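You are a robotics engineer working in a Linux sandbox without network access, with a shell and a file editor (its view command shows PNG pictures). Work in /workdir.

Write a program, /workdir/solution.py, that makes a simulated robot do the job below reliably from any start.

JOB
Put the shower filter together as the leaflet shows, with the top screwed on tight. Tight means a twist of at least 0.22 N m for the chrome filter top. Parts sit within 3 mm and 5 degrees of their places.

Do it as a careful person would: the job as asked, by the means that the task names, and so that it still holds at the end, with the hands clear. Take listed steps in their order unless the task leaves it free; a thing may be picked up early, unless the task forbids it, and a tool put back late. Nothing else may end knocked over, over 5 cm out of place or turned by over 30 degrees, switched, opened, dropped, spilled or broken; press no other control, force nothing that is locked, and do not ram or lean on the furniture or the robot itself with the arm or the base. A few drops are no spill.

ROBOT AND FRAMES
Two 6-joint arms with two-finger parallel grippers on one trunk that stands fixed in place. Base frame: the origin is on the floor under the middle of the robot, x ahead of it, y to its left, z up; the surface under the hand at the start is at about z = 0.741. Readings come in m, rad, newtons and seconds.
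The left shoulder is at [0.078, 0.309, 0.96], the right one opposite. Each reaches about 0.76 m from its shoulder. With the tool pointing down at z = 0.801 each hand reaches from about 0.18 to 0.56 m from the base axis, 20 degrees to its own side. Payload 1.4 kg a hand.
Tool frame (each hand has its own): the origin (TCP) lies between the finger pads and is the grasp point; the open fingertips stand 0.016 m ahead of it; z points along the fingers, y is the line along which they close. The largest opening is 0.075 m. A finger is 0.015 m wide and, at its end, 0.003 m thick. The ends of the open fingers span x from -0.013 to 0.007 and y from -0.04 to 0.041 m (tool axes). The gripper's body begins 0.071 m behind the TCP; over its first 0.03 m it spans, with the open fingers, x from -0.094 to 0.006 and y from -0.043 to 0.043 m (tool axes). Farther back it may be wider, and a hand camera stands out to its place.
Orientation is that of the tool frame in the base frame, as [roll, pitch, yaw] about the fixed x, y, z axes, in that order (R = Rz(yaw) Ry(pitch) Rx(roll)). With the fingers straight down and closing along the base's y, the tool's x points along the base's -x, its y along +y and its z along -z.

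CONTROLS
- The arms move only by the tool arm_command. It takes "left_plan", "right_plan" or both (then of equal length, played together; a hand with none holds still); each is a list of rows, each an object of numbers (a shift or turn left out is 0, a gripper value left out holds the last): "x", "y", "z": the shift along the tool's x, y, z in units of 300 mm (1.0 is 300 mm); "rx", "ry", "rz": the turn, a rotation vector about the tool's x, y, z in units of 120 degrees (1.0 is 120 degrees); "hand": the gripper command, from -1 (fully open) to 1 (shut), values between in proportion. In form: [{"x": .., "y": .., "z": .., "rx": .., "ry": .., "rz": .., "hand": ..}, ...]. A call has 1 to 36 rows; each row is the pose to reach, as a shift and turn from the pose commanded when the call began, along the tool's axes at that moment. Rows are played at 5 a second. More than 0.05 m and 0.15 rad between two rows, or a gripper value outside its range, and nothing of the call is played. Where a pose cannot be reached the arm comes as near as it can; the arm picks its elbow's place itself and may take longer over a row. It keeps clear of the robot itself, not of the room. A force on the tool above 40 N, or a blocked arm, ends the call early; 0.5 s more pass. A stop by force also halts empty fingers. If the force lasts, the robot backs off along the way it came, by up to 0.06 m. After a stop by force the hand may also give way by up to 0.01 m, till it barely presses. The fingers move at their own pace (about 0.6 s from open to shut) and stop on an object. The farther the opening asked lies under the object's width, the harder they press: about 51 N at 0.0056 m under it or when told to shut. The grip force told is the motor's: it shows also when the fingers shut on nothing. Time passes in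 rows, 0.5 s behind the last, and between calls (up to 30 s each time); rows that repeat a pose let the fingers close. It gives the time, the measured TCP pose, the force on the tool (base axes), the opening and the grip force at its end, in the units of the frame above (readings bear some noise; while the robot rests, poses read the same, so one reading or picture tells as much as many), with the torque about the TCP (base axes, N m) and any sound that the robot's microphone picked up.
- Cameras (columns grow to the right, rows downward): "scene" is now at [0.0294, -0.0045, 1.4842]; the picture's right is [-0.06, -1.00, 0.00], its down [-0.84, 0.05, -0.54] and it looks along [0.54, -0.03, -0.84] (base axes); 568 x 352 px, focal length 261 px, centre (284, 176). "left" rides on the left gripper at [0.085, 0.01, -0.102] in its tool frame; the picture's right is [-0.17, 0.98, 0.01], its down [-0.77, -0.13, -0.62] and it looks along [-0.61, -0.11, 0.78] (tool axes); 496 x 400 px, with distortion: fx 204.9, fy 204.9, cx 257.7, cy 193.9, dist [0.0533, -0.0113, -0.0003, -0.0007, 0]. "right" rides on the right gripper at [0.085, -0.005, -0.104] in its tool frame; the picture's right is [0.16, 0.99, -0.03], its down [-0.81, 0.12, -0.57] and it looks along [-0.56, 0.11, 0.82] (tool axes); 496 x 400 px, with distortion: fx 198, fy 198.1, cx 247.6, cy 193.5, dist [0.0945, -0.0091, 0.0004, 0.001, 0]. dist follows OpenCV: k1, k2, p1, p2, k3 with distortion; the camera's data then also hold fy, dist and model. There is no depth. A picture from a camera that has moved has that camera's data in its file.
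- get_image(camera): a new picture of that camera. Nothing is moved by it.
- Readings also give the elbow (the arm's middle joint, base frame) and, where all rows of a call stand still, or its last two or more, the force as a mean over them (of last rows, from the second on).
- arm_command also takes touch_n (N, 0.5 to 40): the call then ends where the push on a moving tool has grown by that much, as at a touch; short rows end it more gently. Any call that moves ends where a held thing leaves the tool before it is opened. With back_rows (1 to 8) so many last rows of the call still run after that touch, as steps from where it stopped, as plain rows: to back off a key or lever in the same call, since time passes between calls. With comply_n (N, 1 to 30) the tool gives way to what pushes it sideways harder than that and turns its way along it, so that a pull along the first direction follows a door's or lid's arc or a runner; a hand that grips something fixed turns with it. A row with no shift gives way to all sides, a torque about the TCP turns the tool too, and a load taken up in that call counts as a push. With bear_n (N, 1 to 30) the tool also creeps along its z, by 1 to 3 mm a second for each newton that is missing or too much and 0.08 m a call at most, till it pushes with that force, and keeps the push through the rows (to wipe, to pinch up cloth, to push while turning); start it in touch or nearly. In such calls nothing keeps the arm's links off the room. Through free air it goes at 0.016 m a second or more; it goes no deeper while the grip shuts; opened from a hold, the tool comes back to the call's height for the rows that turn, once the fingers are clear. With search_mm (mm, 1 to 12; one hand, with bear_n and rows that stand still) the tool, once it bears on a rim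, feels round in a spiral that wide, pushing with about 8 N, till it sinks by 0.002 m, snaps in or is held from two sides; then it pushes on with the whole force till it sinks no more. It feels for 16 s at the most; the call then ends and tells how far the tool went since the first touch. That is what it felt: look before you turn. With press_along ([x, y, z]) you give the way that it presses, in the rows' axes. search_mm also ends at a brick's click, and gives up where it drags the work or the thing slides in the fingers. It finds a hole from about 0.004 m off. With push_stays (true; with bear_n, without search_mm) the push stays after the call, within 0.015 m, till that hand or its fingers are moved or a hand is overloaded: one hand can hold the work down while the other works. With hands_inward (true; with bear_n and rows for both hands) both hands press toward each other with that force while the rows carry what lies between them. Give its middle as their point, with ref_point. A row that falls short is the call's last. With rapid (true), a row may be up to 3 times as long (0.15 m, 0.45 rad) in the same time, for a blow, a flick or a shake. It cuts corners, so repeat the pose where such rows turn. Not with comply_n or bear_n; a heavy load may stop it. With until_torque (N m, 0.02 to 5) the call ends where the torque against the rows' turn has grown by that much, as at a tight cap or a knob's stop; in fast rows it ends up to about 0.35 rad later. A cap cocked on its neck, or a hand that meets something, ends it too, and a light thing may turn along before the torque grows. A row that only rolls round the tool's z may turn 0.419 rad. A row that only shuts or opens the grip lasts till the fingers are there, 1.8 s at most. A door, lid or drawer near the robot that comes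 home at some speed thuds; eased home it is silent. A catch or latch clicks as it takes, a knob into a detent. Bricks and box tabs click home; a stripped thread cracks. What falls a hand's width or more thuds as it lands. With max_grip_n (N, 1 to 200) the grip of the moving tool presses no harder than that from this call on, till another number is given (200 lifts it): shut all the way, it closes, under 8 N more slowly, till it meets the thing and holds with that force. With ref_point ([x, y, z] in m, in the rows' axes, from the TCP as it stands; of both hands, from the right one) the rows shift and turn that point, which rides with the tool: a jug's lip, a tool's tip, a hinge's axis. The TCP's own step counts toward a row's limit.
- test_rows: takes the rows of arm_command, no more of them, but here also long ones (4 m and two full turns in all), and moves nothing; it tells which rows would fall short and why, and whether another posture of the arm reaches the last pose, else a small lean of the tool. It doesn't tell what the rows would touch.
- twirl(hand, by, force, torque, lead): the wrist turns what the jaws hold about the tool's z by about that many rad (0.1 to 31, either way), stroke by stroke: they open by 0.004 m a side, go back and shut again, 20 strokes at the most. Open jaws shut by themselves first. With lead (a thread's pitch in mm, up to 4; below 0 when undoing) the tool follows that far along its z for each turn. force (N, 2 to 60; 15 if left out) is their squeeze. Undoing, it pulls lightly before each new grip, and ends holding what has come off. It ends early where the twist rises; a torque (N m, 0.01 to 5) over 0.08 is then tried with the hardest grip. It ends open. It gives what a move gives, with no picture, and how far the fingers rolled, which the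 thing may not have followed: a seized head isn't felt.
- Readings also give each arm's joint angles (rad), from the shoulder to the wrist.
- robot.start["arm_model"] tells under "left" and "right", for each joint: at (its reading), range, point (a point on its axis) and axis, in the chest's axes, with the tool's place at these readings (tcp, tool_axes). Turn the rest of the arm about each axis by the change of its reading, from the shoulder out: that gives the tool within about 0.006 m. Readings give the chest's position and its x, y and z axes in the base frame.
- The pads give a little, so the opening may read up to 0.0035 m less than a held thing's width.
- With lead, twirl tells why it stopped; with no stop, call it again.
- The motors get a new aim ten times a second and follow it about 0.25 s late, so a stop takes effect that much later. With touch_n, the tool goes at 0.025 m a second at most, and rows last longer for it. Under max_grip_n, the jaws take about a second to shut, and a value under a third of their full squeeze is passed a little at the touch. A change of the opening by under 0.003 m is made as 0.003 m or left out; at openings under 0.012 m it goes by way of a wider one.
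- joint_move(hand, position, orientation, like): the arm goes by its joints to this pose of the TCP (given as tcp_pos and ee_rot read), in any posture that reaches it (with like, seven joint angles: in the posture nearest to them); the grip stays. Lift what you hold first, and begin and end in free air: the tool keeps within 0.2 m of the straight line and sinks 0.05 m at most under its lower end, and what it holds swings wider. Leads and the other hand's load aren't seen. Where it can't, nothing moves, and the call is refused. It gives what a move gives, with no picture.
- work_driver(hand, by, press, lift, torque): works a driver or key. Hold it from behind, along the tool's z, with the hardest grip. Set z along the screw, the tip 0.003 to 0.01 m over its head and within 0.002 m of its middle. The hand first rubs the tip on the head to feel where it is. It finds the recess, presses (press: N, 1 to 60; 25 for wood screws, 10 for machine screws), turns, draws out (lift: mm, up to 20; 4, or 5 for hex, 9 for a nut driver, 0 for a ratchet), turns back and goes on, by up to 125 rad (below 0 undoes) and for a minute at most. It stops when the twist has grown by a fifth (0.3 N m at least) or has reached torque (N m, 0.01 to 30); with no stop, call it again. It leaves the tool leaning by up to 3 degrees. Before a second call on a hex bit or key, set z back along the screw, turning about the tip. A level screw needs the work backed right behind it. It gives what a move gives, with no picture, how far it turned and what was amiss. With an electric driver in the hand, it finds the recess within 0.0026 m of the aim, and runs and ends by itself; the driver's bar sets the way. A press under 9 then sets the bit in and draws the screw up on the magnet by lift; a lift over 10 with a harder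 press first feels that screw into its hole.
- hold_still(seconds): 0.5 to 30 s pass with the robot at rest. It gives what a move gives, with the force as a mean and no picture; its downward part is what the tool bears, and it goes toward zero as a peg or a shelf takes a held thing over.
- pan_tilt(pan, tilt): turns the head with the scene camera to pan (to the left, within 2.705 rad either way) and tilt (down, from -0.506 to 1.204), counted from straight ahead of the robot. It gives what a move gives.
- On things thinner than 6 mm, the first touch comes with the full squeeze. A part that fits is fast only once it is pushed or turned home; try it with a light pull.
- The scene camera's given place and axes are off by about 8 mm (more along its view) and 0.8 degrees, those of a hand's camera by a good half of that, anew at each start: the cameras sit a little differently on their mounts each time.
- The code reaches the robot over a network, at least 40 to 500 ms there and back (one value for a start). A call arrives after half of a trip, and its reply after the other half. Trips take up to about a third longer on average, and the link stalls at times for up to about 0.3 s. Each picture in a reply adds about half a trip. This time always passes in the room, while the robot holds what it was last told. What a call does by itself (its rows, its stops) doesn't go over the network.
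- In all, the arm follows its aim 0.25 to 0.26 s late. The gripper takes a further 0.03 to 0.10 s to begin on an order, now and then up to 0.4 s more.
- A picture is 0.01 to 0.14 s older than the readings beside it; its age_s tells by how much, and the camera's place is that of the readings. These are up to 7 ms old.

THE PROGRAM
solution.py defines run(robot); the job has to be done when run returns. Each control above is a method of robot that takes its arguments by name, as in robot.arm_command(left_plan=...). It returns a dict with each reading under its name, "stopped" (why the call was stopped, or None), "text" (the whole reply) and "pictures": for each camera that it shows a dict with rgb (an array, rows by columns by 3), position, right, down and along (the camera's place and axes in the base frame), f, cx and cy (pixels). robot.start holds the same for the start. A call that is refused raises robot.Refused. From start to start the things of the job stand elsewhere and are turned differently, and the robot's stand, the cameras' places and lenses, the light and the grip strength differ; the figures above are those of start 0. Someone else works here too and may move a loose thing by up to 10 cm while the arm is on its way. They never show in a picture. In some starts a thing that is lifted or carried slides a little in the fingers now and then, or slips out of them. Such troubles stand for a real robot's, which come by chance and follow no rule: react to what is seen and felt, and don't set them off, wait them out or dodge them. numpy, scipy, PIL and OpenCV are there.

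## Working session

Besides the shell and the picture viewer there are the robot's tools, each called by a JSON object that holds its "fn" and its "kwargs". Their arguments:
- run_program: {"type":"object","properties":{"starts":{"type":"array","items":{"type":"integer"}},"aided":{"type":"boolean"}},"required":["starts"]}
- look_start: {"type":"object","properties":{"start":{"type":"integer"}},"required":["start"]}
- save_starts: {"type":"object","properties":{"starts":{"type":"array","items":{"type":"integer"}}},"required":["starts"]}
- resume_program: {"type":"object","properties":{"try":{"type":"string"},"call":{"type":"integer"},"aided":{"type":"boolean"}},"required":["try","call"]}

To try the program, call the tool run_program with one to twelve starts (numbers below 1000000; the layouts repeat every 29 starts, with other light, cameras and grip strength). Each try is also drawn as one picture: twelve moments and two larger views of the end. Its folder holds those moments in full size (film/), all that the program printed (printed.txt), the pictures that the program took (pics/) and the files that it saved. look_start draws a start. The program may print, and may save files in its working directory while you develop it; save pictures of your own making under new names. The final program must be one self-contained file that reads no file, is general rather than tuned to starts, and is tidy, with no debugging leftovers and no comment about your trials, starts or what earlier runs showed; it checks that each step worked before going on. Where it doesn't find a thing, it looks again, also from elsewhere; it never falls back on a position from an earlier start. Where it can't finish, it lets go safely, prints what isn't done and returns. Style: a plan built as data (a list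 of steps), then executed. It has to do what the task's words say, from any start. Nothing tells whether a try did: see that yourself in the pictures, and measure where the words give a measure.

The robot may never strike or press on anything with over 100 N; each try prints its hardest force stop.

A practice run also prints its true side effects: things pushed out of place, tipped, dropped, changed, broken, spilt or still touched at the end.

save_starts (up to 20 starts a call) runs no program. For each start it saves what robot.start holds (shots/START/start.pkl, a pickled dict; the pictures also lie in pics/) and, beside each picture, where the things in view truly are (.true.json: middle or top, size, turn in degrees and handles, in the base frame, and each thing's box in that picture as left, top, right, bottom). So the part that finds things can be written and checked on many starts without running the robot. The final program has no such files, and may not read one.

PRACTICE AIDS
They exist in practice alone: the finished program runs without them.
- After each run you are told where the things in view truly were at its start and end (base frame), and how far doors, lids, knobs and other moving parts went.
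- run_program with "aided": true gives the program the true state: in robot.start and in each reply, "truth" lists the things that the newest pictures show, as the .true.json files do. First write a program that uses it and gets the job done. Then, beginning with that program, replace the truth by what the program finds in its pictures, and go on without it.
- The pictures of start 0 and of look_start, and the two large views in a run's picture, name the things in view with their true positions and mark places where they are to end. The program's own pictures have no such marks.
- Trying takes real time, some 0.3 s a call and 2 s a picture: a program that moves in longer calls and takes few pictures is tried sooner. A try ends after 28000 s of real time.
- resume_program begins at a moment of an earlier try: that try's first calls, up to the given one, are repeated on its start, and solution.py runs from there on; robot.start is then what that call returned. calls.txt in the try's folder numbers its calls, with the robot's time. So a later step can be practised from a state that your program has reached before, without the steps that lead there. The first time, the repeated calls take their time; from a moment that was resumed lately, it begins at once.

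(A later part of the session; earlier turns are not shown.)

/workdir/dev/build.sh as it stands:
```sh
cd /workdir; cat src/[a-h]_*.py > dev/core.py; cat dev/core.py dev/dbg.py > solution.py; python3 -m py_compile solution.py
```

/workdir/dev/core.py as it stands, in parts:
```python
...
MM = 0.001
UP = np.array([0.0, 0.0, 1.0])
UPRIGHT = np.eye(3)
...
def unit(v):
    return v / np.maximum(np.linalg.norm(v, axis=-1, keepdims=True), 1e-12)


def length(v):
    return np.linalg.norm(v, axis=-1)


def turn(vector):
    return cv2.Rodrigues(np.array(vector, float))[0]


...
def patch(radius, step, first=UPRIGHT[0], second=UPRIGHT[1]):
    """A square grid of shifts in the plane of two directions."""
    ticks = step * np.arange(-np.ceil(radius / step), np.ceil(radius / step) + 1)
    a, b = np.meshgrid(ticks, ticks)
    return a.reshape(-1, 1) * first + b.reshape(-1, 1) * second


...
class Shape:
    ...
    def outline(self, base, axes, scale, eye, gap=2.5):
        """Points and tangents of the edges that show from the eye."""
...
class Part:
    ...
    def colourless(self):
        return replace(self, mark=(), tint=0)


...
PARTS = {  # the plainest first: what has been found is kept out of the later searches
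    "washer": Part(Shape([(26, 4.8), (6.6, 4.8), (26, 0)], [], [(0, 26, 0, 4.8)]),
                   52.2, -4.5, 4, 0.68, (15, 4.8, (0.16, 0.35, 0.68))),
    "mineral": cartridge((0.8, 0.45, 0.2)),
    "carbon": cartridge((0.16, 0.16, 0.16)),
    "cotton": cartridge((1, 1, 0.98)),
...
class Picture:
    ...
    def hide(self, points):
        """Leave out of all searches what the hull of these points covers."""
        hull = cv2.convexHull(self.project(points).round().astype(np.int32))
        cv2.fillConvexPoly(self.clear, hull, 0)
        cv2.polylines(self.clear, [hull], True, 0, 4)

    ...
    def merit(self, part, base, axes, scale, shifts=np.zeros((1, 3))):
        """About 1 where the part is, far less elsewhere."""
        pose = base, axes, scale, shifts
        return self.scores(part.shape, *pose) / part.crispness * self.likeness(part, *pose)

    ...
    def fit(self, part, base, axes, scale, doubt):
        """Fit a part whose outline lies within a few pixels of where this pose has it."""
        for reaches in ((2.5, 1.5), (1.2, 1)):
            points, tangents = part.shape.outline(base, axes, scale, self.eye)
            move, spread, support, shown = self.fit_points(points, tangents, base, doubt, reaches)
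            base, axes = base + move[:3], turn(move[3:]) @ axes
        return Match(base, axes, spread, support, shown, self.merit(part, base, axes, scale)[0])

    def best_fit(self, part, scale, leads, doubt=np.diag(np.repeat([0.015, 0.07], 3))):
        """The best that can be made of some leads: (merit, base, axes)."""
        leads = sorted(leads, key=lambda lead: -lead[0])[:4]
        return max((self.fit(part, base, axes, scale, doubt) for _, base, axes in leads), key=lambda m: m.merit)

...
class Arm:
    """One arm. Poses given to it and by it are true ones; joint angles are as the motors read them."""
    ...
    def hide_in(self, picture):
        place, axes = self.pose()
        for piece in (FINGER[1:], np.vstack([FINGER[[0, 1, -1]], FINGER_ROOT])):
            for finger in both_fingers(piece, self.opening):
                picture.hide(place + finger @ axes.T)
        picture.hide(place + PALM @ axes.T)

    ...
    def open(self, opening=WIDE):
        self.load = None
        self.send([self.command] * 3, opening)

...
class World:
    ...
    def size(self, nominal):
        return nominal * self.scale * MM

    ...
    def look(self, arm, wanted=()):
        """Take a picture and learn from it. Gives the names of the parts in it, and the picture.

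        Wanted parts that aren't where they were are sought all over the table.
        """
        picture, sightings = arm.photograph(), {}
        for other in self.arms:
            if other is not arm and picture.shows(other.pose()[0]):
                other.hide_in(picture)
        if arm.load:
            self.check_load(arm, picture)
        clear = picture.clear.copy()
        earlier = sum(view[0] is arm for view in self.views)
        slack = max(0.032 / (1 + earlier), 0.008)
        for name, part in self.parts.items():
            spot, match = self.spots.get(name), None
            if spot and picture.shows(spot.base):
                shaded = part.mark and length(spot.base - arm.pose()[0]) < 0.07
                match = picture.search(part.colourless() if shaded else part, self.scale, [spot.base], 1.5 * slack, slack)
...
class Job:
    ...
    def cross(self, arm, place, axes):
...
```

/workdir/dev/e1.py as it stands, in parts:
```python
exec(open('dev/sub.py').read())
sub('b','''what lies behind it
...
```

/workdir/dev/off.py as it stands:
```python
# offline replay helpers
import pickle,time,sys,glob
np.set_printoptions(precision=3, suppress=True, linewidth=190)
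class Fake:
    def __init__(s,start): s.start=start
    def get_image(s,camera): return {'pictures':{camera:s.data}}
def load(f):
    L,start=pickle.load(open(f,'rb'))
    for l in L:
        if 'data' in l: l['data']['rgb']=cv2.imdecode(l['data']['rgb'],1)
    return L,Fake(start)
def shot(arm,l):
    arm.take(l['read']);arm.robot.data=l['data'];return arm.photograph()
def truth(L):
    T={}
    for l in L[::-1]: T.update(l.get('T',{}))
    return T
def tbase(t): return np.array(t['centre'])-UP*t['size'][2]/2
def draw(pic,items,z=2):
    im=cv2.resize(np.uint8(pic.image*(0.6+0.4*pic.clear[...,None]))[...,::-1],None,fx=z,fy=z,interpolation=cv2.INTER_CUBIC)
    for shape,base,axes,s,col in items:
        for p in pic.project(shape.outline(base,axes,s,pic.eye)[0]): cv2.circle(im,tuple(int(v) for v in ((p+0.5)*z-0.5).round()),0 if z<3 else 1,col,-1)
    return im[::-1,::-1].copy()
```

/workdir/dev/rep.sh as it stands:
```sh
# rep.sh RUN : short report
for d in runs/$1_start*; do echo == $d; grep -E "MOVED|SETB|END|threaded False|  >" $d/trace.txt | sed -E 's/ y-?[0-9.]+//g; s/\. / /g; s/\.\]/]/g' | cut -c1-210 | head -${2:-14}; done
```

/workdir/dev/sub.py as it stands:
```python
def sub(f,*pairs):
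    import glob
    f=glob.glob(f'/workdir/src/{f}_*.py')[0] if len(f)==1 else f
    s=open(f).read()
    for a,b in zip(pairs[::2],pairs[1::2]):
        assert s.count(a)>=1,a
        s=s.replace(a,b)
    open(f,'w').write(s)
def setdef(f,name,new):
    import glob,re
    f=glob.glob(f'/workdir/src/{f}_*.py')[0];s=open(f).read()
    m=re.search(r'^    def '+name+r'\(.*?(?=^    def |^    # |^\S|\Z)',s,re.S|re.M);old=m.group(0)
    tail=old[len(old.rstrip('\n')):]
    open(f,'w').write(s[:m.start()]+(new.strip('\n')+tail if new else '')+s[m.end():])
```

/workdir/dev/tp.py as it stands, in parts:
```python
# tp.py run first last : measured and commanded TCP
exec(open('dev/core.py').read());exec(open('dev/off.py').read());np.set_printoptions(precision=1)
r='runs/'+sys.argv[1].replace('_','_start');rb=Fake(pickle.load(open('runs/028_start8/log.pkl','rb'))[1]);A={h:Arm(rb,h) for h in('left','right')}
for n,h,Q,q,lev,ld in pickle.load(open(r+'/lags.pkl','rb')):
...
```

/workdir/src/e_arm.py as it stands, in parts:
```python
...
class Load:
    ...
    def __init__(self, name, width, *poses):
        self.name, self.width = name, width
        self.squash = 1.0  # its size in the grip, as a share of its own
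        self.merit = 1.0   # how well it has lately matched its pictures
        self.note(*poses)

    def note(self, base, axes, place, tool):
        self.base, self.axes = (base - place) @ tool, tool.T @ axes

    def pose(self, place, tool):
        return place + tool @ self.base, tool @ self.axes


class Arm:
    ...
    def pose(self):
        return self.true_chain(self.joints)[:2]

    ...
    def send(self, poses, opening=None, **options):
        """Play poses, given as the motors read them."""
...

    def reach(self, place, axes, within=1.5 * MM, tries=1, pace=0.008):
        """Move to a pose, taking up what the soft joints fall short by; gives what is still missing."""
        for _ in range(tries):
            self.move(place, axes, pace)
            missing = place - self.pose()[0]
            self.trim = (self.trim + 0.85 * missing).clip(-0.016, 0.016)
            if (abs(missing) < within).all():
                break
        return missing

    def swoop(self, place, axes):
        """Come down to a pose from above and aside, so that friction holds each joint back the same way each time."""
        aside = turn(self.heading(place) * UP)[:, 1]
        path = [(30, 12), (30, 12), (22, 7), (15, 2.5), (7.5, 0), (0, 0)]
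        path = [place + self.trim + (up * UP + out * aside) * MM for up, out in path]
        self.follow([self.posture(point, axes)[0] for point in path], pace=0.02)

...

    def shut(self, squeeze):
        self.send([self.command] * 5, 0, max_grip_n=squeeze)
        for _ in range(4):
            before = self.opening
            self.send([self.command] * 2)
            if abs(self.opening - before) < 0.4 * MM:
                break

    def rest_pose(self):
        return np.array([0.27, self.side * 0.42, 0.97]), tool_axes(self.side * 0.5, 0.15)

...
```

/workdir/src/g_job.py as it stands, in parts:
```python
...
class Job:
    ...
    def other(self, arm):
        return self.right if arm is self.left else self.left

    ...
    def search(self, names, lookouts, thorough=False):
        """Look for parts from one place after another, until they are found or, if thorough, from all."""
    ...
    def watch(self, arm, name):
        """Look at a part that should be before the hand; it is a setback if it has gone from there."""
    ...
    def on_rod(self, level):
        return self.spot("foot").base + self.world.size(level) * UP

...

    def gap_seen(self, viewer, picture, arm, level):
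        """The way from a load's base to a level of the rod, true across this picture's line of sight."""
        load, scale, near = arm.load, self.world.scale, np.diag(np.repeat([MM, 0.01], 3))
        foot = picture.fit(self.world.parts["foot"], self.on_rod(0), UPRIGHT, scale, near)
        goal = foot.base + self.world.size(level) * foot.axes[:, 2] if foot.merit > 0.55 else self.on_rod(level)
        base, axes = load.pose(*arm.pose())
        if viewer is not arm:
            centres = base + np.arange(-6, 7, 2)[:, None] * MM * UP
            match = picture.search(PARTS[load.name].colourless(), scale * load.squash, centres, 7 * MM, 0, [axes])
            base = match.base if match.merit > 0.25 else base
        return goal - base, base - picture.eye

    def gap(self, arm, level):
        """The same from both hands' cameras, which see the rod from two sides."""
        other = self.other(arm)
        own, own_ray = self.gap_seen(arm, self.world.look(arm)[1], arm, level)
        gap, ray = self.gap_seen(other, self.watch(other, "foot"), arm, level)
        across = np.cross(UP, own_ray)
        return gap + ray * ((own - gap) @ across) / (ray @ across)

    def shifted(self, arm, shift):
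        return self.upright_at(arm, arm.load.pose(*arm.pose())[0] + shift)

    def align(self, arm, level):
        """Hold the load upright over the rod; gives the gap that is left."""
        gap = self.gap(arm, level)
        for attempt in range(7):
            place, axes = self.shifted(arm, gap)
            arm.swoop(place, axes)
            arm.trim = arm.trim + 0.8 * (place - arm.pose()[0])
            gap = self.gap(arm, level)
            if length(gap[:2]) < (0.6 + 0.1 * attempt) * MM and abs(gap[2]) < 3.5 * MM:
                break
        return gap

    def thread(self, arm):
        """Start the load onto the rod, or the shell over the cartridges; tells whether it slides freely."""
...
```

{"fn": "resume_program", "kwargs": {"try": "028_start5", "call": 294, "aided": true}}

```text
start 5: the program ran to its end; ended at 562 s after 45 calls; force stops 0; side effects: filter tray b is still touched; filter top is still touched; picture: runs/034_start5/film.png
truly, at the start (base frame, m): chrome filter foot middle [0.461, -0.041, 0.802], turned 144.0 degrees; blue sealing washer middle [0.478, -0.175, 0.762], turned -119.0 degrees; mineral cartridge middle [0.49, 0.13, 0.764], turned 82.0 degrees; cotton cartridge middle [0.569, 0.12, 0.764], turned -80.0 degrees; carbon cartridge middle [0.577, 0.193, 0.764], turned -118.0 degrees; clear filter shell middle [0.581, -0.208, 0.788], turned 82.0 degrees; chrome filter top middle [0.469, -0.27, 0.772], turned 117.0 degrees; green filter tray middle [0.524, -0.232, 0.753], turned -95.0 degrees
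truly, at the end (base frame, m): chrome filter foot middle [0.315, -0.003, 0.802], turned 160.0 degrees; carbon cartridge middle [0.315, -0.002, 0.829], turned -154.0 degrees; clear filter shell middle [0.315, -0.002, 0.807], turned 120.0 degrees; chrome filter top middle [0.465, -0.274, 0.772], turned 120.0 degrees; green filter tray middle [0.524, -0.232, 0.753], turned -95.0 degrees; filter leaflet middle [0.768, -0.053, 0.873], turned -89.0 degrees; blue cartridge tray middle [0.536, 0.186, 0.753], turned -92.0 degrees
0.0623 21.8 [-5.7 -0.8 -3.1] [0.47, -0.272, 0.772] 0 117.0
0.0623 22.0 [-4.5 -1.5 -3.4] [0.47, -0.272, 0.772] 0 118.0
0.0621 22.1 [ 0.6 -1.5 -3.2] [0.47, -0.272, 0.772] 0 118.0
0.0621 22.4 [ 1.8 -0.7 -4. ] [0.47, -0.273, 0.772] 0 118.0
0.0621 22.2 [ 4.9 -0.4 -3.4] [0.47, -0.273, 0.772] 0 117.0
0.0621 23.1 [ 1.8 -0.6 -4. ] [0.47, -0.273, 0.772] 0 118.0
0.0621 22.2 [ 0.2 -1.2 -4.3] [0.47, -0.273, 0.772] 0 118.0
0.0623 21.9 [-2.  -1.  -4.2] [0.47, -0.273, 0.772] 0 118.0
0.0623 21.7 [-4.2 -1.3 -4.1] [0.47, -0.273, 0.772] 0 118.0
0.0623 22.0 [-5.7 -1.4 -4.2] [0.47, -0.273, 0.772] 0 118.0
0.0621 22.5 [-8.9 -0.8 -3.9] [0.47, -0.273, 0.772] 0 118.0
0.0621 22.9 [-11.1  -1.5  -4.1] [0.47, -0.273, 0.772] 0 118.0
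0.0621 22.5 [-13.6  -0.8  -4.1] [0.47, -0.274, 0.772] 0 119.0
0.0615 22.6 [-16.3  -2.6  -4.2] [0.47, -0.273, 0.772] 0 119.0
0.0621 22.5 [-13.3  -1.3  -4.3] [0.465, -0.274, 0.772] 0 120.0
```

```bash
cd /workdir && cat > solution.py <<'E'
import time,numpy as np
def run(robot):
    def say():
        p=robot.get_image(camera='right')
        t=[t for t in p['truth'] if 'top' in t['name']][0]
        print(t['centre'],t['tilt'],t['yaw'])
    time.sleep(2.7)
    say()
    r=robot.arm_command(right_plan=[{'hand':1,'rz':0.002}],max_grip_n=25);print(r['clock'],r['right_opening'],r['right_finger_force'])
    for k in range(5): say()
    r=robot.hold_still(seconds=0.5);print(r['clock'],r['right_opening'],r['right_finger_force'])
E
```

```text
(no output)
```

{"fn": "resume_program", "kwargs": {"try": "028_start5", "call": 294, "aided": true}}

```text
start 5: the program ran to its end; ended at 498 s after 8 calls; force stops 0; side effects: filter top is still touched; picture: runs/035_start5/film.png
truly, at the start (base frame, m): chrome filter foot middle [0.461, -0.041, 0.802], turned 144.0 degrees; blue sealing washer middle [0.478, -0.175, 0.762], turned -119.0 degrees; mineral cartridge middle [0.49, 0.13, 0.764], turned 82.0 degrees; cotton cartridge middle [0.569, 0.12, 0.764], turned -80.0 degrees; carbon cartridge middle [0.577, 0.193, 0.764], turned -118.0 degrees; clear filter shell middle [0.581, -0.208, 0.788], turned 82.0 degrees; chrome filter top middle [0.469, -0.27, 0.772], turned 117.0 degrees; green filter tray middle [0.524, -0.232, 0.753], turned -95.0 degrees
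truly, at the end (base frame, m): chrome filter foot middle [0.315, -0.003, 0.802], turned 160.0 degrees; carbon cartridge middle [0.315, -0.002, 0.829], turned -154.0 degrees; clear filter shell middle [0.315, -0.002, 0.807], turned 120.0 degrees; chrome filter top middle [0.47, -0.272, 0.772], turned 117.0 degrees; green filter tray middle [0.525, -0.232, 0.753], turned -95.0 degrees; filter leaflet middle [0.768, -0.053, 0.873], turned -89.0 degrees; blue cartridge tray middle [0.536, 0.186, 0.753], turned -92.0 degrees
[0.469, -0.27, 0.772] 0 117.0
494.6 0.0621 22.8
[0.47, -0.272, 0.772] 0 117.0
[0.47, -0.272, 0.772] 0 117.0
[0.47, -0.272, 0.772] 0 117.0
[0.47, -0.272, 0.772] 0 117.0
[0.47, -0.272, 0.772] 0 117.0
497.7 0.0621 22.0
```

```bash
cd /workdir && ls runs/032_start5/film runs/035_start5/film
```

```text
runs/032_start5/film:
00_490s.png
01_490s.png
02_516s.png
03_516s.png
04_516s.png
05_516s.png
06_545s.png
07_545s.png
08_545s.png
09_545s.png
10_555s.png
11_555s.png

runs/035_start5/film:
00_490s.png
01_490s.png
02_490s.png
03_490s.png
04_490s.png
05_490s.png
06_498s.png
07_498s.png
08_498s.png
09_498s.png
10_498s.png
11_498s.png
```

```bash
cd /workdir && cat > solution.py <<'E'
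import time,numpy as np
def run(robot):
    rng=np.random.default_rng(1);out=[]
    time.sleep(2.7)
    robot.get_image(camera='right')
    r=robot.arm_command(right_plan=[{'hand':1}]*5,max_grip_n=6);print(r['clock'],r['right_opening'],r['right_finger_force'])
    r=robot.arm_command(right_plan=[{'hand':1}]*2,max_grip_n=25);print(r['clock'],r['right_opening'],r['right_finger_force'])
    at=np.zeros(2)
    for k in range(60):
        to=np.array([(-1)**k*rng.uniform(2,5),-rng.uniform(3,8)]);d=(to-at)/300;at=to
        robot.arm_command(right_plan=[{'hand':-1}]*2+[{'y':d[0],'z':d[1]*.94,'x':d[1]*.34}]*1)
        r=robot.arm_command(right_plan=[{'hand':1}]*5,max_grip_n=25);out.append(round(r['right_tcp_pos'][2]*1000-770))
        if r['right_opening']<0.05: break
    print(k,out)
E
```

```text
(no output)
```

{"fn": "resume_program", "kwargs": {"try": "028_start5", "call": 294, "aided": true}}

```text
start 5: the program ran to its end; ended at 743 s after 123 calls; force stops 0; side effects: filter top is still touched; picture: runs/036_start5/film.png
truly, at the start (base frame, m): chrome filter foot middle [0.461, -0.041, 0.802], turned 144.0 degrees; blue sealing washer middle [0.478, -0.175, 0.762], turned -119.0 degrees; mineral cartridge middle [0.49, 0.13, 0.764], turned 82.0 degrees; cotton cartridge middle [0.569, 0.12, 0.764], turned -80.0 degrees; carbon cartridge middle [0.577, 0.193, 0.764], turned -118.0 degrees; clear filter shell middle [0.581, -0.208, 0.788], turned 82.0 degrees; chrome filter top middle [0.469, -0.27, 0.772], turned 117.0 degrees; green filter tray middle [0.524, -0.232, 0.753], turned -95.0 degrees
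truly, at the end (base frame, m): chrome filter foot middle [0.315, -0.003, 0.802], turned 160.0 degrees; carbon cartridge middle [0.315, -0.002, 0.829], turned -154.0 degrees; clear filter shell middle [0.315, -0.002, 0.807], turned 120.0 degrees; chrome filter top middle [0.474, -0.276, 0.772], turned 109.0 degrees; green filter tray middle [0.525, -0.232, 0.753], turned -95.0 degrees; filter leaflet middle [0.768, -0.053, 0.873], turned -89.0 degrees; blue cartridge tray middle [0.536, 0.186, 0.753], turned -92.0 degrees
495.8 0.0623 5.7
496.9 0.0621 21.2
59 [1, 2, 2, 2, 1, 2, 1, 2, 1, 1, 1, 1, 1, 1, 1, 2, 2, 2, 1, 2, 1, 2, 2, 2, 2, 2, 2, 2, 2, 2, 2, 2, 2, 2, 2, 2, 2, 2, 2, 2, 2, 2, 2, 2, 2, 2, 2, 2, 2, 2, 2, 2, 1, 2, 2, 2, 2, 2, 2, 2]
```

```bash
cd /workdir && export OMP_NUM_THREADS=1 OPENBLAS_NUM_THREADS=1 && python3 dev/show.py c=3 s=450 028_5 247:she+sta 253:she+sta 256:she+sta 255:she+sta 028_2 487:top+sta 486:top+sta
```

```text
(no output)
```

View /workdir/view/a.png

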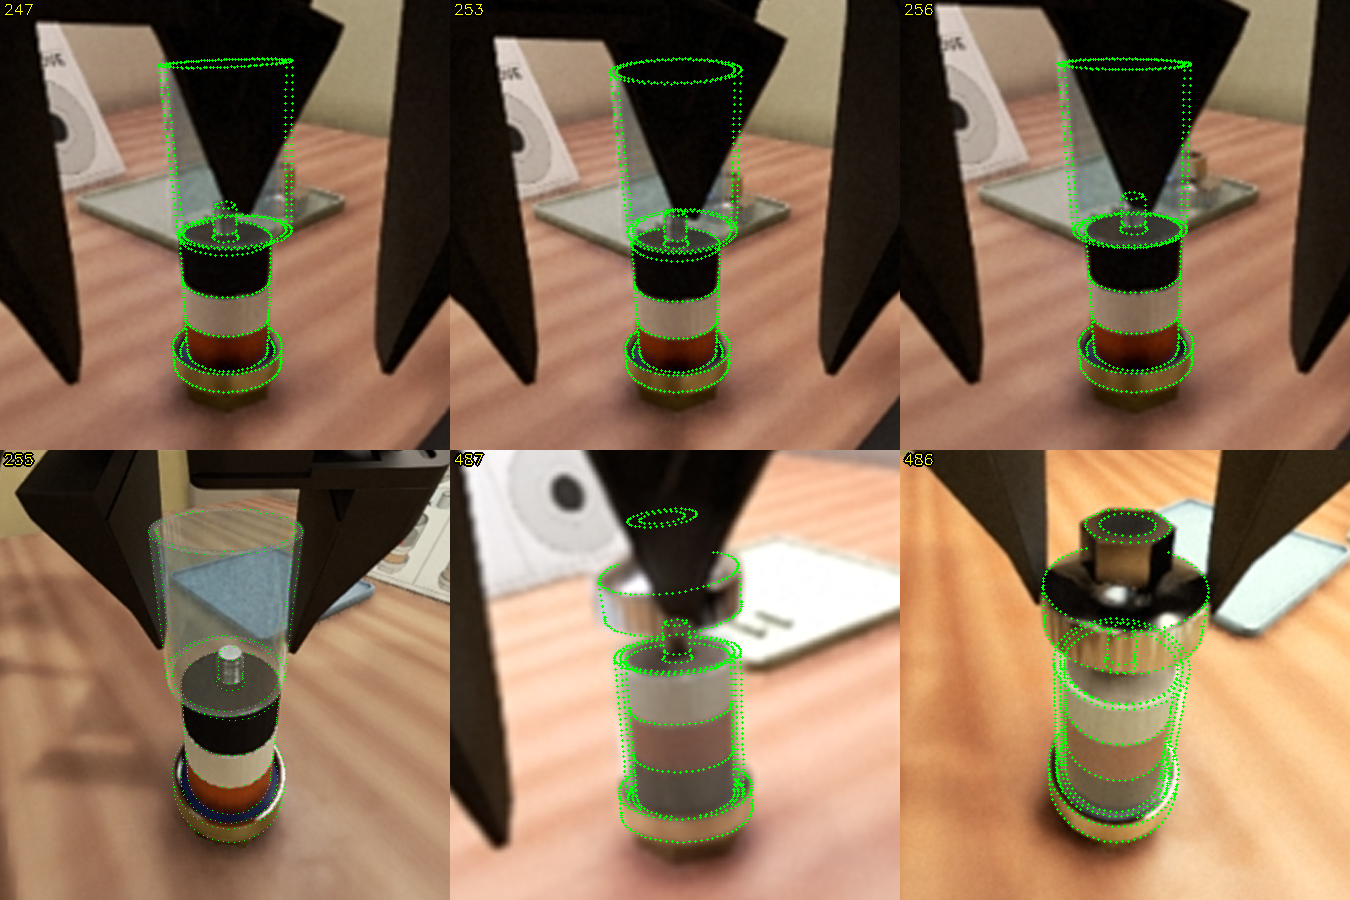

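```bash
cd /workdir && export OMP_NUM_THREADS=1 OPENBLAS_NUM_THREADS=1 && sh dev/build.sh && cat > dev/tside.py <<'E'
exec(open('dev/core.py').read());exec(open('dev/off.py').read());np.set_printoptions(precision=1)
import collections,os
rng=np.random.default_rng(0)
def cases(runs):
    out=[]
    for r in runs:
        L,rb=load(r+'/log.pkl');A={h:Arm(rb,h) for h in('left','right')}
        gaps={int(l.split()[0]) for l in open(r+'/trace.txt') if l.split()[1]=='gap'}
        for i,l in enumerate(L):
            if l['cam']=='scene': continue
            a=A[l['cam']]
            if a.mount is None: shot(a,l)
            if l['n'] not in gaps: continue
            F=l['fits'];name=F[-1]['name'];ft=[f for f in F if f['name'] in('foot','stack')]
            if name in('foot','stack') or not ft or not {name,'foot'}<=l['seen']: continue
            ft=ft[-1];T=l['T']
            if T['foot']['tilt'] or T[name]['tilt']>1: continue
            p=shot(a,l);p.eye,p.axes=F[-1]['eye'],F[-1]['cam']
            fb=p.eye+p.axes@ft['cam'].T@(ft['base']-ft['eye']);fa=p.axes@ft['cam'].T@ft['axes']
            rel=tbase(T[name])-tbase(T['foot'])
            own=[f for f in L[i-1]['fits'] if f['name']==name][-1];o=A[L[i-1]['cam']];shot(o,L[i-1])
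            tool=own['cam']@o.mount[1].T;place=own['eye']-tool@o.mount[0]
            goal=fb+rel[2]*fa[:,2];true=goal+rel*[1,1,0]
            o.pose=lambda:(place+true-own['base'],tool);o.hide_in(p);del o.pose
            out.append((r[5:],l['n'],name,p,true,own['axes'],F[-1]['scale'],F[-1]['base']))
    return out
C=cases([r for a in sys.argv[1:] for r in sorted(glob.glob(f'runs/{a}_*'))])
def v1(p,part,base,axes,s,pen=20,doubt=(MM,0.01),fit=True):
    shifts=patch(6*MM,0.5*MM,unit(np.cross(UP,base-p.eye)),UP)
    m=p.merit(part,base,axes,s,shifts)-pen*length(shifts);b=base+shifts[m.argmax()]
    return p.fit(part,b,axes,s,np.diag(np.repeat(doubt,3))).base if fit else b
V={'old':None,'new':v1,'nofit':lambda *a:v1(*a,fit=False),'pen50':lambda *a:v1(*a,pen=50),'tight':lambda *a:v1(*a,doubt=(0.3*MM,0.003))}
E=collections.defaultdict(list)
for r,n,name,p,true,axes,s,old in C:
    ray=unit(true-p.eye);ac=unit(np.cross(UP,ray));up=np.cross(ray,ac);start=true+rng.normal(0,1.3*MM,3)
    for k,f in V.items():
        e=(f(p,PARTS[name].colourless(),start,axes,s) if f else old)-true;E[name,k].append((e@ac*1000,e@up*1000))
for (name,k),e in E.items():
    e=np.array(e);print(name,k,len(e),'mean',e.mean(0),'sd',e.std(0),'max',abs(e).max(0))
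E
python3 dev/tside.py 027 028
```

```text
washer old 29 mean [0.  2.8] sd [0.5 1.8] max [1.  6.8]
washer new 29 mean [1.5 2.4] sd [0.4 1.9] max [2.2 6.5]
washer nofit 29 mean [0.8 2. ] sd [0.8 1.8] max [2.4 6.3]
washer pen50 29 mean [1.4 1.9] sd [0.6 1.6] max [2.1 6.4]
washer tight 29 mean [0.9 2.1] sd [0.7 1.8] max [2.3 6.4]
mineral old 42 mean [0.3 0.8] sd [0.4 0.9] max [1.3 3.6]
mineral new 42 mean [-0.1  0.7] sd [0.6 0.9] max [1.6 3.4]
mineral nofit 42 mean [0.2 0.7] sd [0.5 0.8] max [1.1 3.1]
mineral pen50 42 mean [-0.1  0.7] sd [0.6 0.9] max [1.7 3.3]
mineral tight 42 mean [0.  0.7] sd [0.5 0.9] max [1.1 3. ]
cotton old 38 mean [0.  0.8] sd [0.7 1. ] max [1.5 3.5]
cotton new 38 mean [-0.4  0.5] sd [0.9 0.9] max [2.4 2.7]
cotton nofit 38 mean [-0.2  0.6] sd [0.8 0.9] max [2.4 2.6]
cotton pen50 38 mean [-0.3  0.5] sd [0.9 0.8] max [2.4 2.6]
cotton tight 38 mean [-0.3  0.5] sd [0.9 0.9] max [2.4 2.6]
carbon old 29 mean [-0.1  1.3] sd [0.4 1.5] max [0.9 5.6]
carbon new 29 mean [-0.5  1.1] sd [0.6 1.5] max [1.9 5.6]
carbon nofit 29 mean [-0.1  0.9] sd [0.4 1.3] max [1.1 4.5]
carbon pen50 29 mean [-0.5  0.9] sd [0.6 1.2] max [2.  4.8]
carbon tight 29 mean [-0.2  1. ] sd [0.4 1.3] max [1.4 4.6]
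shell old 48 mean [ 1.4 -0.6] sd [5.3 2.9] max [25.4 14. ]
shell new 48 mean [-0.5 -0. ] sd [1.  1.1] max [2.9 2.6]
shell nofit 48 mean [-0.3 -0.1] sd [0.8 0.8] max [2.7 2.3]
shell pen50 48 mean [-0.5 -0.1] sd [0.9 1.1] max [2.8 2.9]
shell tight 48 mean [-0.4 -0.1] sd [0.8 0.9] max [2.6 2.3]
top old 16 mean [-0.8 -1.6] sd [1.5 1.6] max [3. 5.]
top new 16 mean [-0.4 -1.2] sd [1.  1.3] max [2.7 4.4]
top nofit 16 mean [ 0.1 -1.3] sd [1.1 1.1] max [2.5 3.9]
top pen50 16 mean [-0.5 -0.8] sd [0.6 0.7] max [1.7 1.6]
top tight 16 mean [ 0.  -1.2] sd [1.  1.2] max [2.4 4.1]
```

```bash
cd /workdir && export OMP_NUM_THREADS=1 OPENBLAS_NUM_THREADS=1 && python3 - <<'E'
s=open('dev/tside.py').read()
a=s.index("V={");b=s.index("E=collections")
s=s[:a]+'''def v2(p,part,base,axes,s,pen=20,dep=4,doubt=None):
    ray=unit(base-p.eye);flat=patch(6*MM,0.5*MM,unit(np.cross(UP,ray)),UP)
    shifts=np.vstack([flat+ray*k*MM for k in np.linspace(-dep,dep,5)])
    m=p.merit(part,base,axes,s,shifts)-pen*length(shifts);b=base+shifts[m.argmax()]
    if doubt: b=p.fit(part,b,axes,s,np.diag(np.repeat(doubt,3))).base
    return b
V={'old':None,'nofit':lambda *a:v1(*a,fit=False),'nofit40':lambda *a:v1(*a,fit=False,pen=40),'3d':v2,'deep':lambda *a:v1(*a,pen=40,doubt=(4*MM,0.004)),'deep2':lambda *a:v1(*a,pen=40,doubt=(4*MM,0.02))}
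'''+s[b:]
open('dev/tside.py','w').write(s)
E
python3 dev/tside.py 027 028
```

```text
washer old 29 mean [0.  2.8] sd [0.5 1.8] max [1.  6.8]
washer nofit 29 mean [0.8 2. ] sd [0.8 1.8] max [2.4 6.3]
washer nofit40 29 mean [0.4 1.6] sd [1.  1.8] max [2.4 5.8]
washer 3d 29 mean [0.8 2. ] sd [0.9 1.8] max [2.4 6.3]
washer deep 29 mean [1.4 2.5] sd [0.5 1.9] max [2.1 6.4]
washer deep2 29 mean [1.3 2.5] sd [0.6 1.9] max [2.2 6.5]
mineral old 42 mean [0.3 0.8] sd [0.4 0.9] max [1.3 3.6]
mineral nofit 42 mean [0.2 0.7] sd [0.5 0.8] max [1.1 3.1]
mineral nofit40 42 mean [0.2 0.6] sd [0.5 0.8] max [1.4 3.1]
mineral 3d 42 mean [0.2 0.7] sd [0.5 0.9] max [1.1 3.1]
mineral deep 42 mean [-0.   0.7] sd [0.5 0.9] max [1.6 3.3]
mineral deep2 42 mean [0.  0.7] sd [0.5 0.9] max [1.6 3.5]
cotton old 38 mean [0.  0.8] sd [0.7 1. ] max [1.5 3.5]
cotton nofit 38 mean [-0.2  0.6] sd [0.8 0.9] max [2.4 2.6]
cotton nofit40 38 mean [-0.1  0.5] sd [0.8 0.9] max [2.2 2.2]
cotton 3d 38 mean [-0.2  0.6] sd [0.8 0.9] max [2.4 2.6]
cotton deep 38 mean [-0.2  0.5] sd [0.8 0.9] max [1.7 2.7]
cotton deep2 38 mean [-0.2  0.6] sd [0.8 0.9] max [1.7 2.7]
carbon old 29 mean [-0.1  1.3] sd [0.4 1.5] max [0.9 5.6]
carbon nofit 29 mean [-0.1  0.9] sd [0.4 1.3] max [1.1 4.5]
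carbon nofit40 29 mean [-0.1  0.7] sd [0.4 1.2] max [1.1 4. ]
carbon 3d 29 mean [-0.1  0.9] sd [0.4 1.3] max [1.1 4.5]
carbon deep 29 mean [-0.5  0.9] sd [0.6 1.2] max [2.2 4.9]
carbon deep2 29 mean [-0.4  0.9] sd [0.6 1.3] max [2.  4.9]
shell old 48 mean [ 1.4 -0.6] sd [5.3 2.9] max [25.4 14. ]
shell nofit 48 mean [-0.3 -0.1] sd [0.8 0.8] max [2.7 2.3]
shell nofit40 48 mean [-0.3 -0.3] sd [0.8 1. ] max [2.7 3. ]
shell 3d 48 mean [-0.4 -0.1] sd [0.8 0.9] max [2.7 2.8]
shell deep 48 mean [-0.4 -0.1] sd [0.9 1.1] max [3.2 2.9]
shell deep2 48 mean [-0.5 -0.2] sd [1.1 1.3] max [3.3 3.2]
top old 16 mean [-0.8 -1.6] sd [1.5 1.6] max [3. 5.]
top nofit 16 mean [ 0.1 -1.3] sd [1.1 1.1] max [2.5 3.9]
top nofit40 16 mean [-0.1 -0.9] sd [0.8 0.8] max [1.7 2. ]
top 3d 16 mean [ 0.2 -1.4] sd [1.1 1.1] max [2.5 3.9]
top deep 16 mean [-0.3 -0.8] sd [0.8 0.6] max [2.1 1.5]
top deep2 16 mean [-0.8 -0.9] sd [0.8 0.7] max [2.3 2.4]
```

```bash
cd /workdir && export OMP_NUM_THREADS=1 OPENBLAS_NUM_THREADS=1 && cat > dev/tgap.py <<'E'
# tgap.py RUN... : per run and part: errors of the seen and modelled gap, number of gaps
import re,sys,glob,numpy as np,collections
np.set_printoptions(precision=1,suppress=True)
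for a in sys.argv[1:]:
  for f in sorted(glob.glob(f'runs/{a}_*/trace.txt')):
    D=collections.defaultdict(list)
    for l in open(f):
        m=re.search(r'gap (\D+).*see \[(.*?)\].*est \[(.*?)\] true \[(.*?)\] ft0',l)
        if m:
            see,est,true=(np.array(m.group(k).split(),float) for k in (2,3,4));D[m.group(1)].append(np.r_[see-true,est-true])
    print(f[5:-10],' | '.join('%s%d %s e%s'%(k[:2],len(v),np.median(v,0)[:3],np.median(v,0)[3:]) for k,v in D.items()).replace('[ ','[').replace('  ',' ').replace('. ',' ').replace(' ]',']'))
E
python3 dev/tgap.py 027 028
```

```text
027_start0 wa4 [0.2 -0.1 1.8] e[-0.2 -0.8 2.8] | mi7 [0.3 0.2 0.2] e[0.9 0.4 1.5] | co5 [-0.1 0.7 0.9] e[0 1.5 1.7]
027_start1 wa5 [1.3 -0.9 -0.5] e[2.2 -0.9 2.3] | co4 [0  0 -0.1] e[-0.2 0.1 0.6] | ca5 [0.6 0 0.5] e[-0.1 -0.2 0.4]
027_start3 wa4 [1  0.1 -0.4] e[1.7 -0.3 1.6] | ca4 [0.9 0.9 0.6] e[0.2 0.6 2.4] | mi5 [0.6 0.7 1] e[0.1 1.7 2.1]
027_start4 wa5 [0.1 -0.3 1] e[0.3 -1.3 1.4] | mi4 [0  0.7 -0.2] e[-0.8 1.8 1.4] | co6 [0.2 0.1 0.7] e[0.1 -0.2 0]
028_start2 wa6 [0.5 0.5 1.9] e[0.8 -1.4 2.6] | ca7 [0.3 0.3 0.4] e[0.1 0.9 2.2] | mi7 [-1 -0.4 0.9] e[0.1 -0.9 0.6] | co6 [-0.8 0.1 0.9] e[-0.6 1.1 2] | sh63 [7.3 9.2 -3.7] e[10.9 12.5 -3.5] | to4 [-1.4 -0.7 -1.8] e[1.8 0.8 -1.9]
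028_start5 wa5 [0.8 -0.8 0.5] e[1.5 -0.7 0.6] | mi8 [-0.1 0.9 0.2] e[0.4 0.8 1.6] | co6 [0.2 -0.3 0.3] e[0.6 0.6 1.2] | ca6 [0.2 0.3 -0.2] e[0.7 0.5 0.7] | sh12 [-0.6 -1.2 -0.5] e[1.2 0.1 0.6]
028_start8 wa4 [0.5 0.4 0.1] e[0.9 -0.3 0.5] | ca4 [-0.5 -0.2 -0.1] e[-0.2 0.9 1.6] | mi4 [0.2 0.1 0.5] e[0.3 1.3 0.8] | co6 [0.2 -0.4 -0.1] e[0.1 0.1 0.8] | sh10 [-0.5 -1.6 -0.5] e[0 -2.8 1.6] | to4 [-0.6 -1.4 -3] e[0.6 -1.1 -0.7]
028_start9 wa5 [-0.7 0.6 1.2] e[1 0.4 1.2] | co7 [-0.3 -0.4 -0.1] e[-0.2 0.2 0.7] | ca4 [-0.1 -0.3 0.1] e[-1  0.9 1] | mi8 [0  0.9 -0.1] e[-0.6 0.8 0.7] | sh5 [0.3 0.6 -0.3] e[-2.2 2.4 1.1] | to9 [-0.5 -0.4 -1.1] e[1.2 -0.1 -0.7]
```

```bash
cd /workdir && export OMP_NUM_THREADS=1 OPENBLAS_NUM_THREADS=1 && sed -i "s/^V={.*/V={'old':None,'free':lambda *a:v1(*a,pen=30,doubt=(0.015,0.07)),'free2':lambda *a:v1(*a,pen=30,doubt=(0.015,0.01))}/" dev/tside.py && python3 dev/tside.py 027 028; sed -n '/STEP put on the shell/,/STEP run/p' runs/028_start8/trace.txt | cut -c1-170 | grep -v reach | head -34
```

```text
washer old 29 mean [0.  2.8] sd [0.5 1.8] max [1.  6.8]
washer free 29 mean [0.6 2.9] sd [0.9 1.8] max [2.5 6.8]
washer free2 29 mean [0.7 2.6] sd [0.8 1.8] max [2.6 6.2]
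mineral old 42 mean [0.3 0.8] sd [0.4 0.9] max [1.3 3.6]
mineral free 42 mean [0.2 0.8] sd [0.5 0.9] max [1.3 3.4]
mineral free2 42 mean [0.1 0.7] sd [0.4 0.8] max [1.1 3.1]
cotton old 38 mean [0.  0.8] sd [0.7 1. ] max [1.5 3.5]
cotton free 38 mean [0.  0.8] sd [0.7 0.9] max [1.5 3.4]
cotton free2 38 mean [-0.1  0.6] sd [0.6 0.9] max [1.2 2.6]
carbon old 29 mean [-0.1  1.3] sd [0.4 1.5] max [0.9 5.6]
carbon free 29 mean [-0.1  1.2] sd [0.4 1.5] max [1.6 5.6]
carbon free2 29 mean [-0.3  1.1] sd [0.4 1.5] max [1.5 5.6]
shell old 48 mean [ 1.4 -0.6] sd [5.3 2.9] max [25.4 14. ]
shell free 48 mean [-0.6 -0.1] sd [1.2 1.5] max [3.6 4.4]
shell free2 48 mean [-0.3 -0.2] sd [1. 1.] max [3.3 2.8]
top old 16 mean [-0.8 -1.6] sd [1.5 1.6] max [3. 5.]
top free 16 mean [-0.6 -1.2] sd [1.5 1.2] max [2.8 3.3]
top free2 16 mean [-0.2 -1.2] sd [1.5 0.6] max [3.3 2.1]
200 STEP put on the shell clock 314 real 345
200 pick shell
203 MOVED shell [0.567, -0.256, 0.774] [0.516, -0.308, 0.774] t 0
203 look r she1 she85 s1.017
203 SETBACK the shell is no longer where it was she[191. -311. 7.] t0 y-145.0
203 recover
205 pick shell
207 look r she102 s1.017
210 look r she103 s1.018
216 look r she103 s1.018
218 shut 53.5 20.4
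219 rise [-0.6 0.6 19.9]
220 look r she61 she117 s1.018 L[8.5 0.4 29.7] op53.5 t0.4/T1
222 align
224 gap she84 she84 sta139 sta128 she88 see [-2. 2.3 125.1] L[8.4 0.3 29.9] op53.5 t0.3/T1 est [-2.3 0.2 128.] true [-2. 3. 126.] ft0
227 gap she77 she77 sta124 sta119 she69 see [-1.8 1.5 96.4] L[8.7 0.3 30.] op53.5 t0.1/T1 est [-0.5 0.1 98.9] true [-1. 3. 97.] ft0
230 gap she71 she71 sta120 sta120 she80 see [0.1 0.4 95.4] L[8.8 0.3 30.1] op53.5 t0.2/T1 est [0.9 -0.8 98.2] true [1. 2. 97.] ft0
233 gap she64 she64 sta114 sta123 she83 see [-0.4 -0.9 87.] L[8.7 0.2 30.1] op53.5 t0.2/T1 est [0. -1.3 84.7] true [0. 1. 83.] ft0
234 rise [-0.2 -0.1 20.4]
234 align
236 gap she85 sta131 sta115 she64 see [-0.5 -0.9 100.5] L[8.9 0.2 30.1] op53.5 t0.6/T1 est [-0.1 -1.8 104.9] true [0. 1. 102.] ft0
239 gap she70 she70 sta126 sta120 she73 see [-0.5 1.8 98.1] L[8.9 0.2 30.1] op53.5 t0.1/T1 est [0.2 0.2 99.3] true [0. 3. 98.] ft0
242 gap she69 she69 sta122 sta125 she76 see [1.1 -1. 94.2] L[9. 0.1 30.1] op53.5 t0.2/T1 est [1.8 -1.7 96.6] true [2. 1. 95.] ft0
245 gap she72 sta125 sta120 she78 see [-1.4 0.4 95.5] L[8.9 0.2 30.1] op53.5 t0.2/T1 est [-1. -0.6 97.4] true [-1. 2. 96.] ft0
248 gap she67 she67 sta122 sta124 she76 see [0.4 -0.8 94.4] L[9. 0.1 30.1] op53.5 t0.2/T1 est [1.1 -1.2 95.6] true [1. 1. 94.] ft0
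251 gap she56 she57 sta119 sta126 she81 see [0.8 -1.6 86.] L[8.8 0.2 30.2] op53.5 t0.3/T1 est [1.2 -1.8 84.7] true [1. 0. 83.] ft0
251 threaded True
251 lower
258 inspect foot
261 look r sta95 s1.019
261 level shell 24.3 seat 24.8 she[0. 0. 25.] t0 y-93.0 foo[325. 3. 733.] t0 y-122.0
261 STEP put on the top clock 403 real 441
261 pick top
263 look r top105 s1.019
```

```bash
cd /workdir && export OMP_NUM_THREADS=1 OPENBLAS_NUM_THREADS=1 && cat > /tmp/e.py <<'E'
exec(open('dev/sub.py').read())
setdef('f','check_load','''    def hide_foot(self, picture):
        if "foot" in self.spots:
            picture.hide(self.parts["foot"].shape.outline(self.spots["foot"].base, UPRIGHT, self.scale, picture.eye)[0])

    def check_load(self, arm, picture):
        """Measure how the load sits in the fingers: it can slide along the pads and swing between them."""
        load, (place, tool), clear = arm.load, arm.pose(), picture.clear.copy()
        part, scale = self.parts[load.name].colourless(), self.scale * load.squash
        if not part.shape.solids:  # the stack shows through it
            self.hide_foot(picture)
        pivot, (base, axes) = place - 5 * MM * tool[:, 0], load.pose(place, tool)
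        doubt = block_diag(0.15 * MM * tool.T, tool.T * [[0.002], [0.01], [0.002]])
        doubt[4, :3] = np.cross(doubt[4, 3:], base - pivot)
        match = picture.best_fit(part, scale, [(1, base, axes)], doubt)
        if match.merit < 0.88:
            shifts, leads = patch((14 if part.shape.solids else 8) * MM, MM, tool[:, 0], tool[:, 2]), []
            for angle in np.arange(-0.8, 0.81, 0.05):
                swing = turn(angle * tool[:, 1])
                swung = pivot + swing @ (base - pivot)
                merits = picture.merit(part, swung, swing @ axes, scale, shifts) - 10 * length(shifts)
                leads.append((merits.max() - 0.2 * abs(angle), swung + shifts[merits.argmax()], swing @ axes))
            moved = picture.best_fit(part, scale, leads, doubt)
            match = moved if moved.merit > match.merit + 0.12 else match
        if match.merit > 0.45:
            load.note(match.base, match.axes, place, tool)
        picture.clear = clear
        if part.shape.solids:
            picture.hide(part.shape.outline(*load.pose(place, tool), scale, picture.eye)[0])

    def load_from_aside(self, arm, picture):
        """Where the base of an arm's load is, as the other hand's picture shows it."""
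        load, (base, axes) = arm.load, arm.load.pose(*arm.pose())
        part, scale = PARTS[load.name].colourless(), self.scale * load.squash
        if part.crispness > 0.6:
            match = picture.search(part, scale, base + np.arange(-6, 7, 2)[:, None] * MM * UP, 7 * MM, 0, [axes])
            return match.base if match.merit > 0.25 else base
        self.hide_foot(picture)  # a faint outline is only shifted, as it would take on any edges near it
        shifts = patch(6 * MM, 0.5 * MM, unit(np.cross(UP, base - picture.eye)), UP)
        return base + shifts[(picture.merit(part, base, axes, scale, shifts) - 35 * length(shifts)).argmax()]
''')
sub('e','''        self.merit = 1.0   # how well it has lately matched its pictures
''','')
setdef('e','shut','''    def shut(self, squeeze):
        """Close gently, as fast fingers can shoot a round part away, and then squeeze."""
        self.send([self.command] * 5, 0, max_grip_n=min(squeeze, 6))
        for _ in range(5):
            before = self.opening
            self.send([self.command] * 2)
            if abs(self.opening - before) < 0.4 * MM:
                break
        self.send([self.command] * 2, 0, max_grip_n=squeeze)
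''')
setdef('g','gap_seen','''    def gap_seen(self, picture, base, level):
        """The way from a load's base to a level of the rod, true across the line of sight; and that line."""
        near = np.diag(np.repeat([MM, 0.01], 3))
        foot = picture.fit(self.world.parts["foot"], self.on_rod(0), UPRIGHT, self.world.scale, near)
        goal = foot.base + self.world.size(level) * foot.axes[:, 2] if foot.merit > 0.55 else self.on_rod(level)
        return goal - base, base - picture.eye
''')
setdef('g','gap','''    def gap(self, arm, level):
        """That way from both hands' cameras, which see the rod from two sides."""
        picture = self.world.look(arm)[1]
        own, own_ray = self.gap_seen(picture, arm.load.pose(*arm.pose())[0], level)
        picture = self.watch(self.other(arm), "foot")
        gap, ray = self.gap_seen(picture, self.world.load_from_aside(arm, picture), level)
        across = np.cross(UP, own_ray)
        return gap + ray * ((own - gap) @ across) / (ray @ across)
''')
setdef('g','align','''    def align(self, arm, level):
        """Hold the load upright over the rod; gives the gap that is left."""
        gap = self.gap(arm, level)
        for attempt in range(8):
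            place, axes = self.shifted(arm, gap)
            arm.swoop(place, axes)
            missing = place - arm.pose()[0]
            gap = self.gap(arm, level)
            arm.trim = arm.trim + missing - 0.4 * gap.clip(-2.5 * MM, 2.5 * MM)  # small gaps are partly chance
            if length(gap[:2]) < (0.6 + 0.1 * attempt) * MM and abs(gap[2]) < 3.5 * MM:
                break
        return gap
''')
sub('g','arm.trim = arm.trim + missing - 0.4 * gap.clip(-2.5 * MM, 2.5 * MM)  #','arm.add_trim(missing - 0.4 * gap.clip(-2.5 * MM, 2.5 * MM))  #')
sub('e','            self.trim = (self.trim + 0.85 * missing).clip(-0.016, 0.016)\n','            self.add_trim(0.85 * missing)\n','    def reach(self','''    def add_trim(self, change):
        self.trim = (self.trim + change).clip(-0.016, 0.016)

    def reach(self''')
E
python3 /tmp/e.py && sh dev/build.sh
```

```text
(no output)
```

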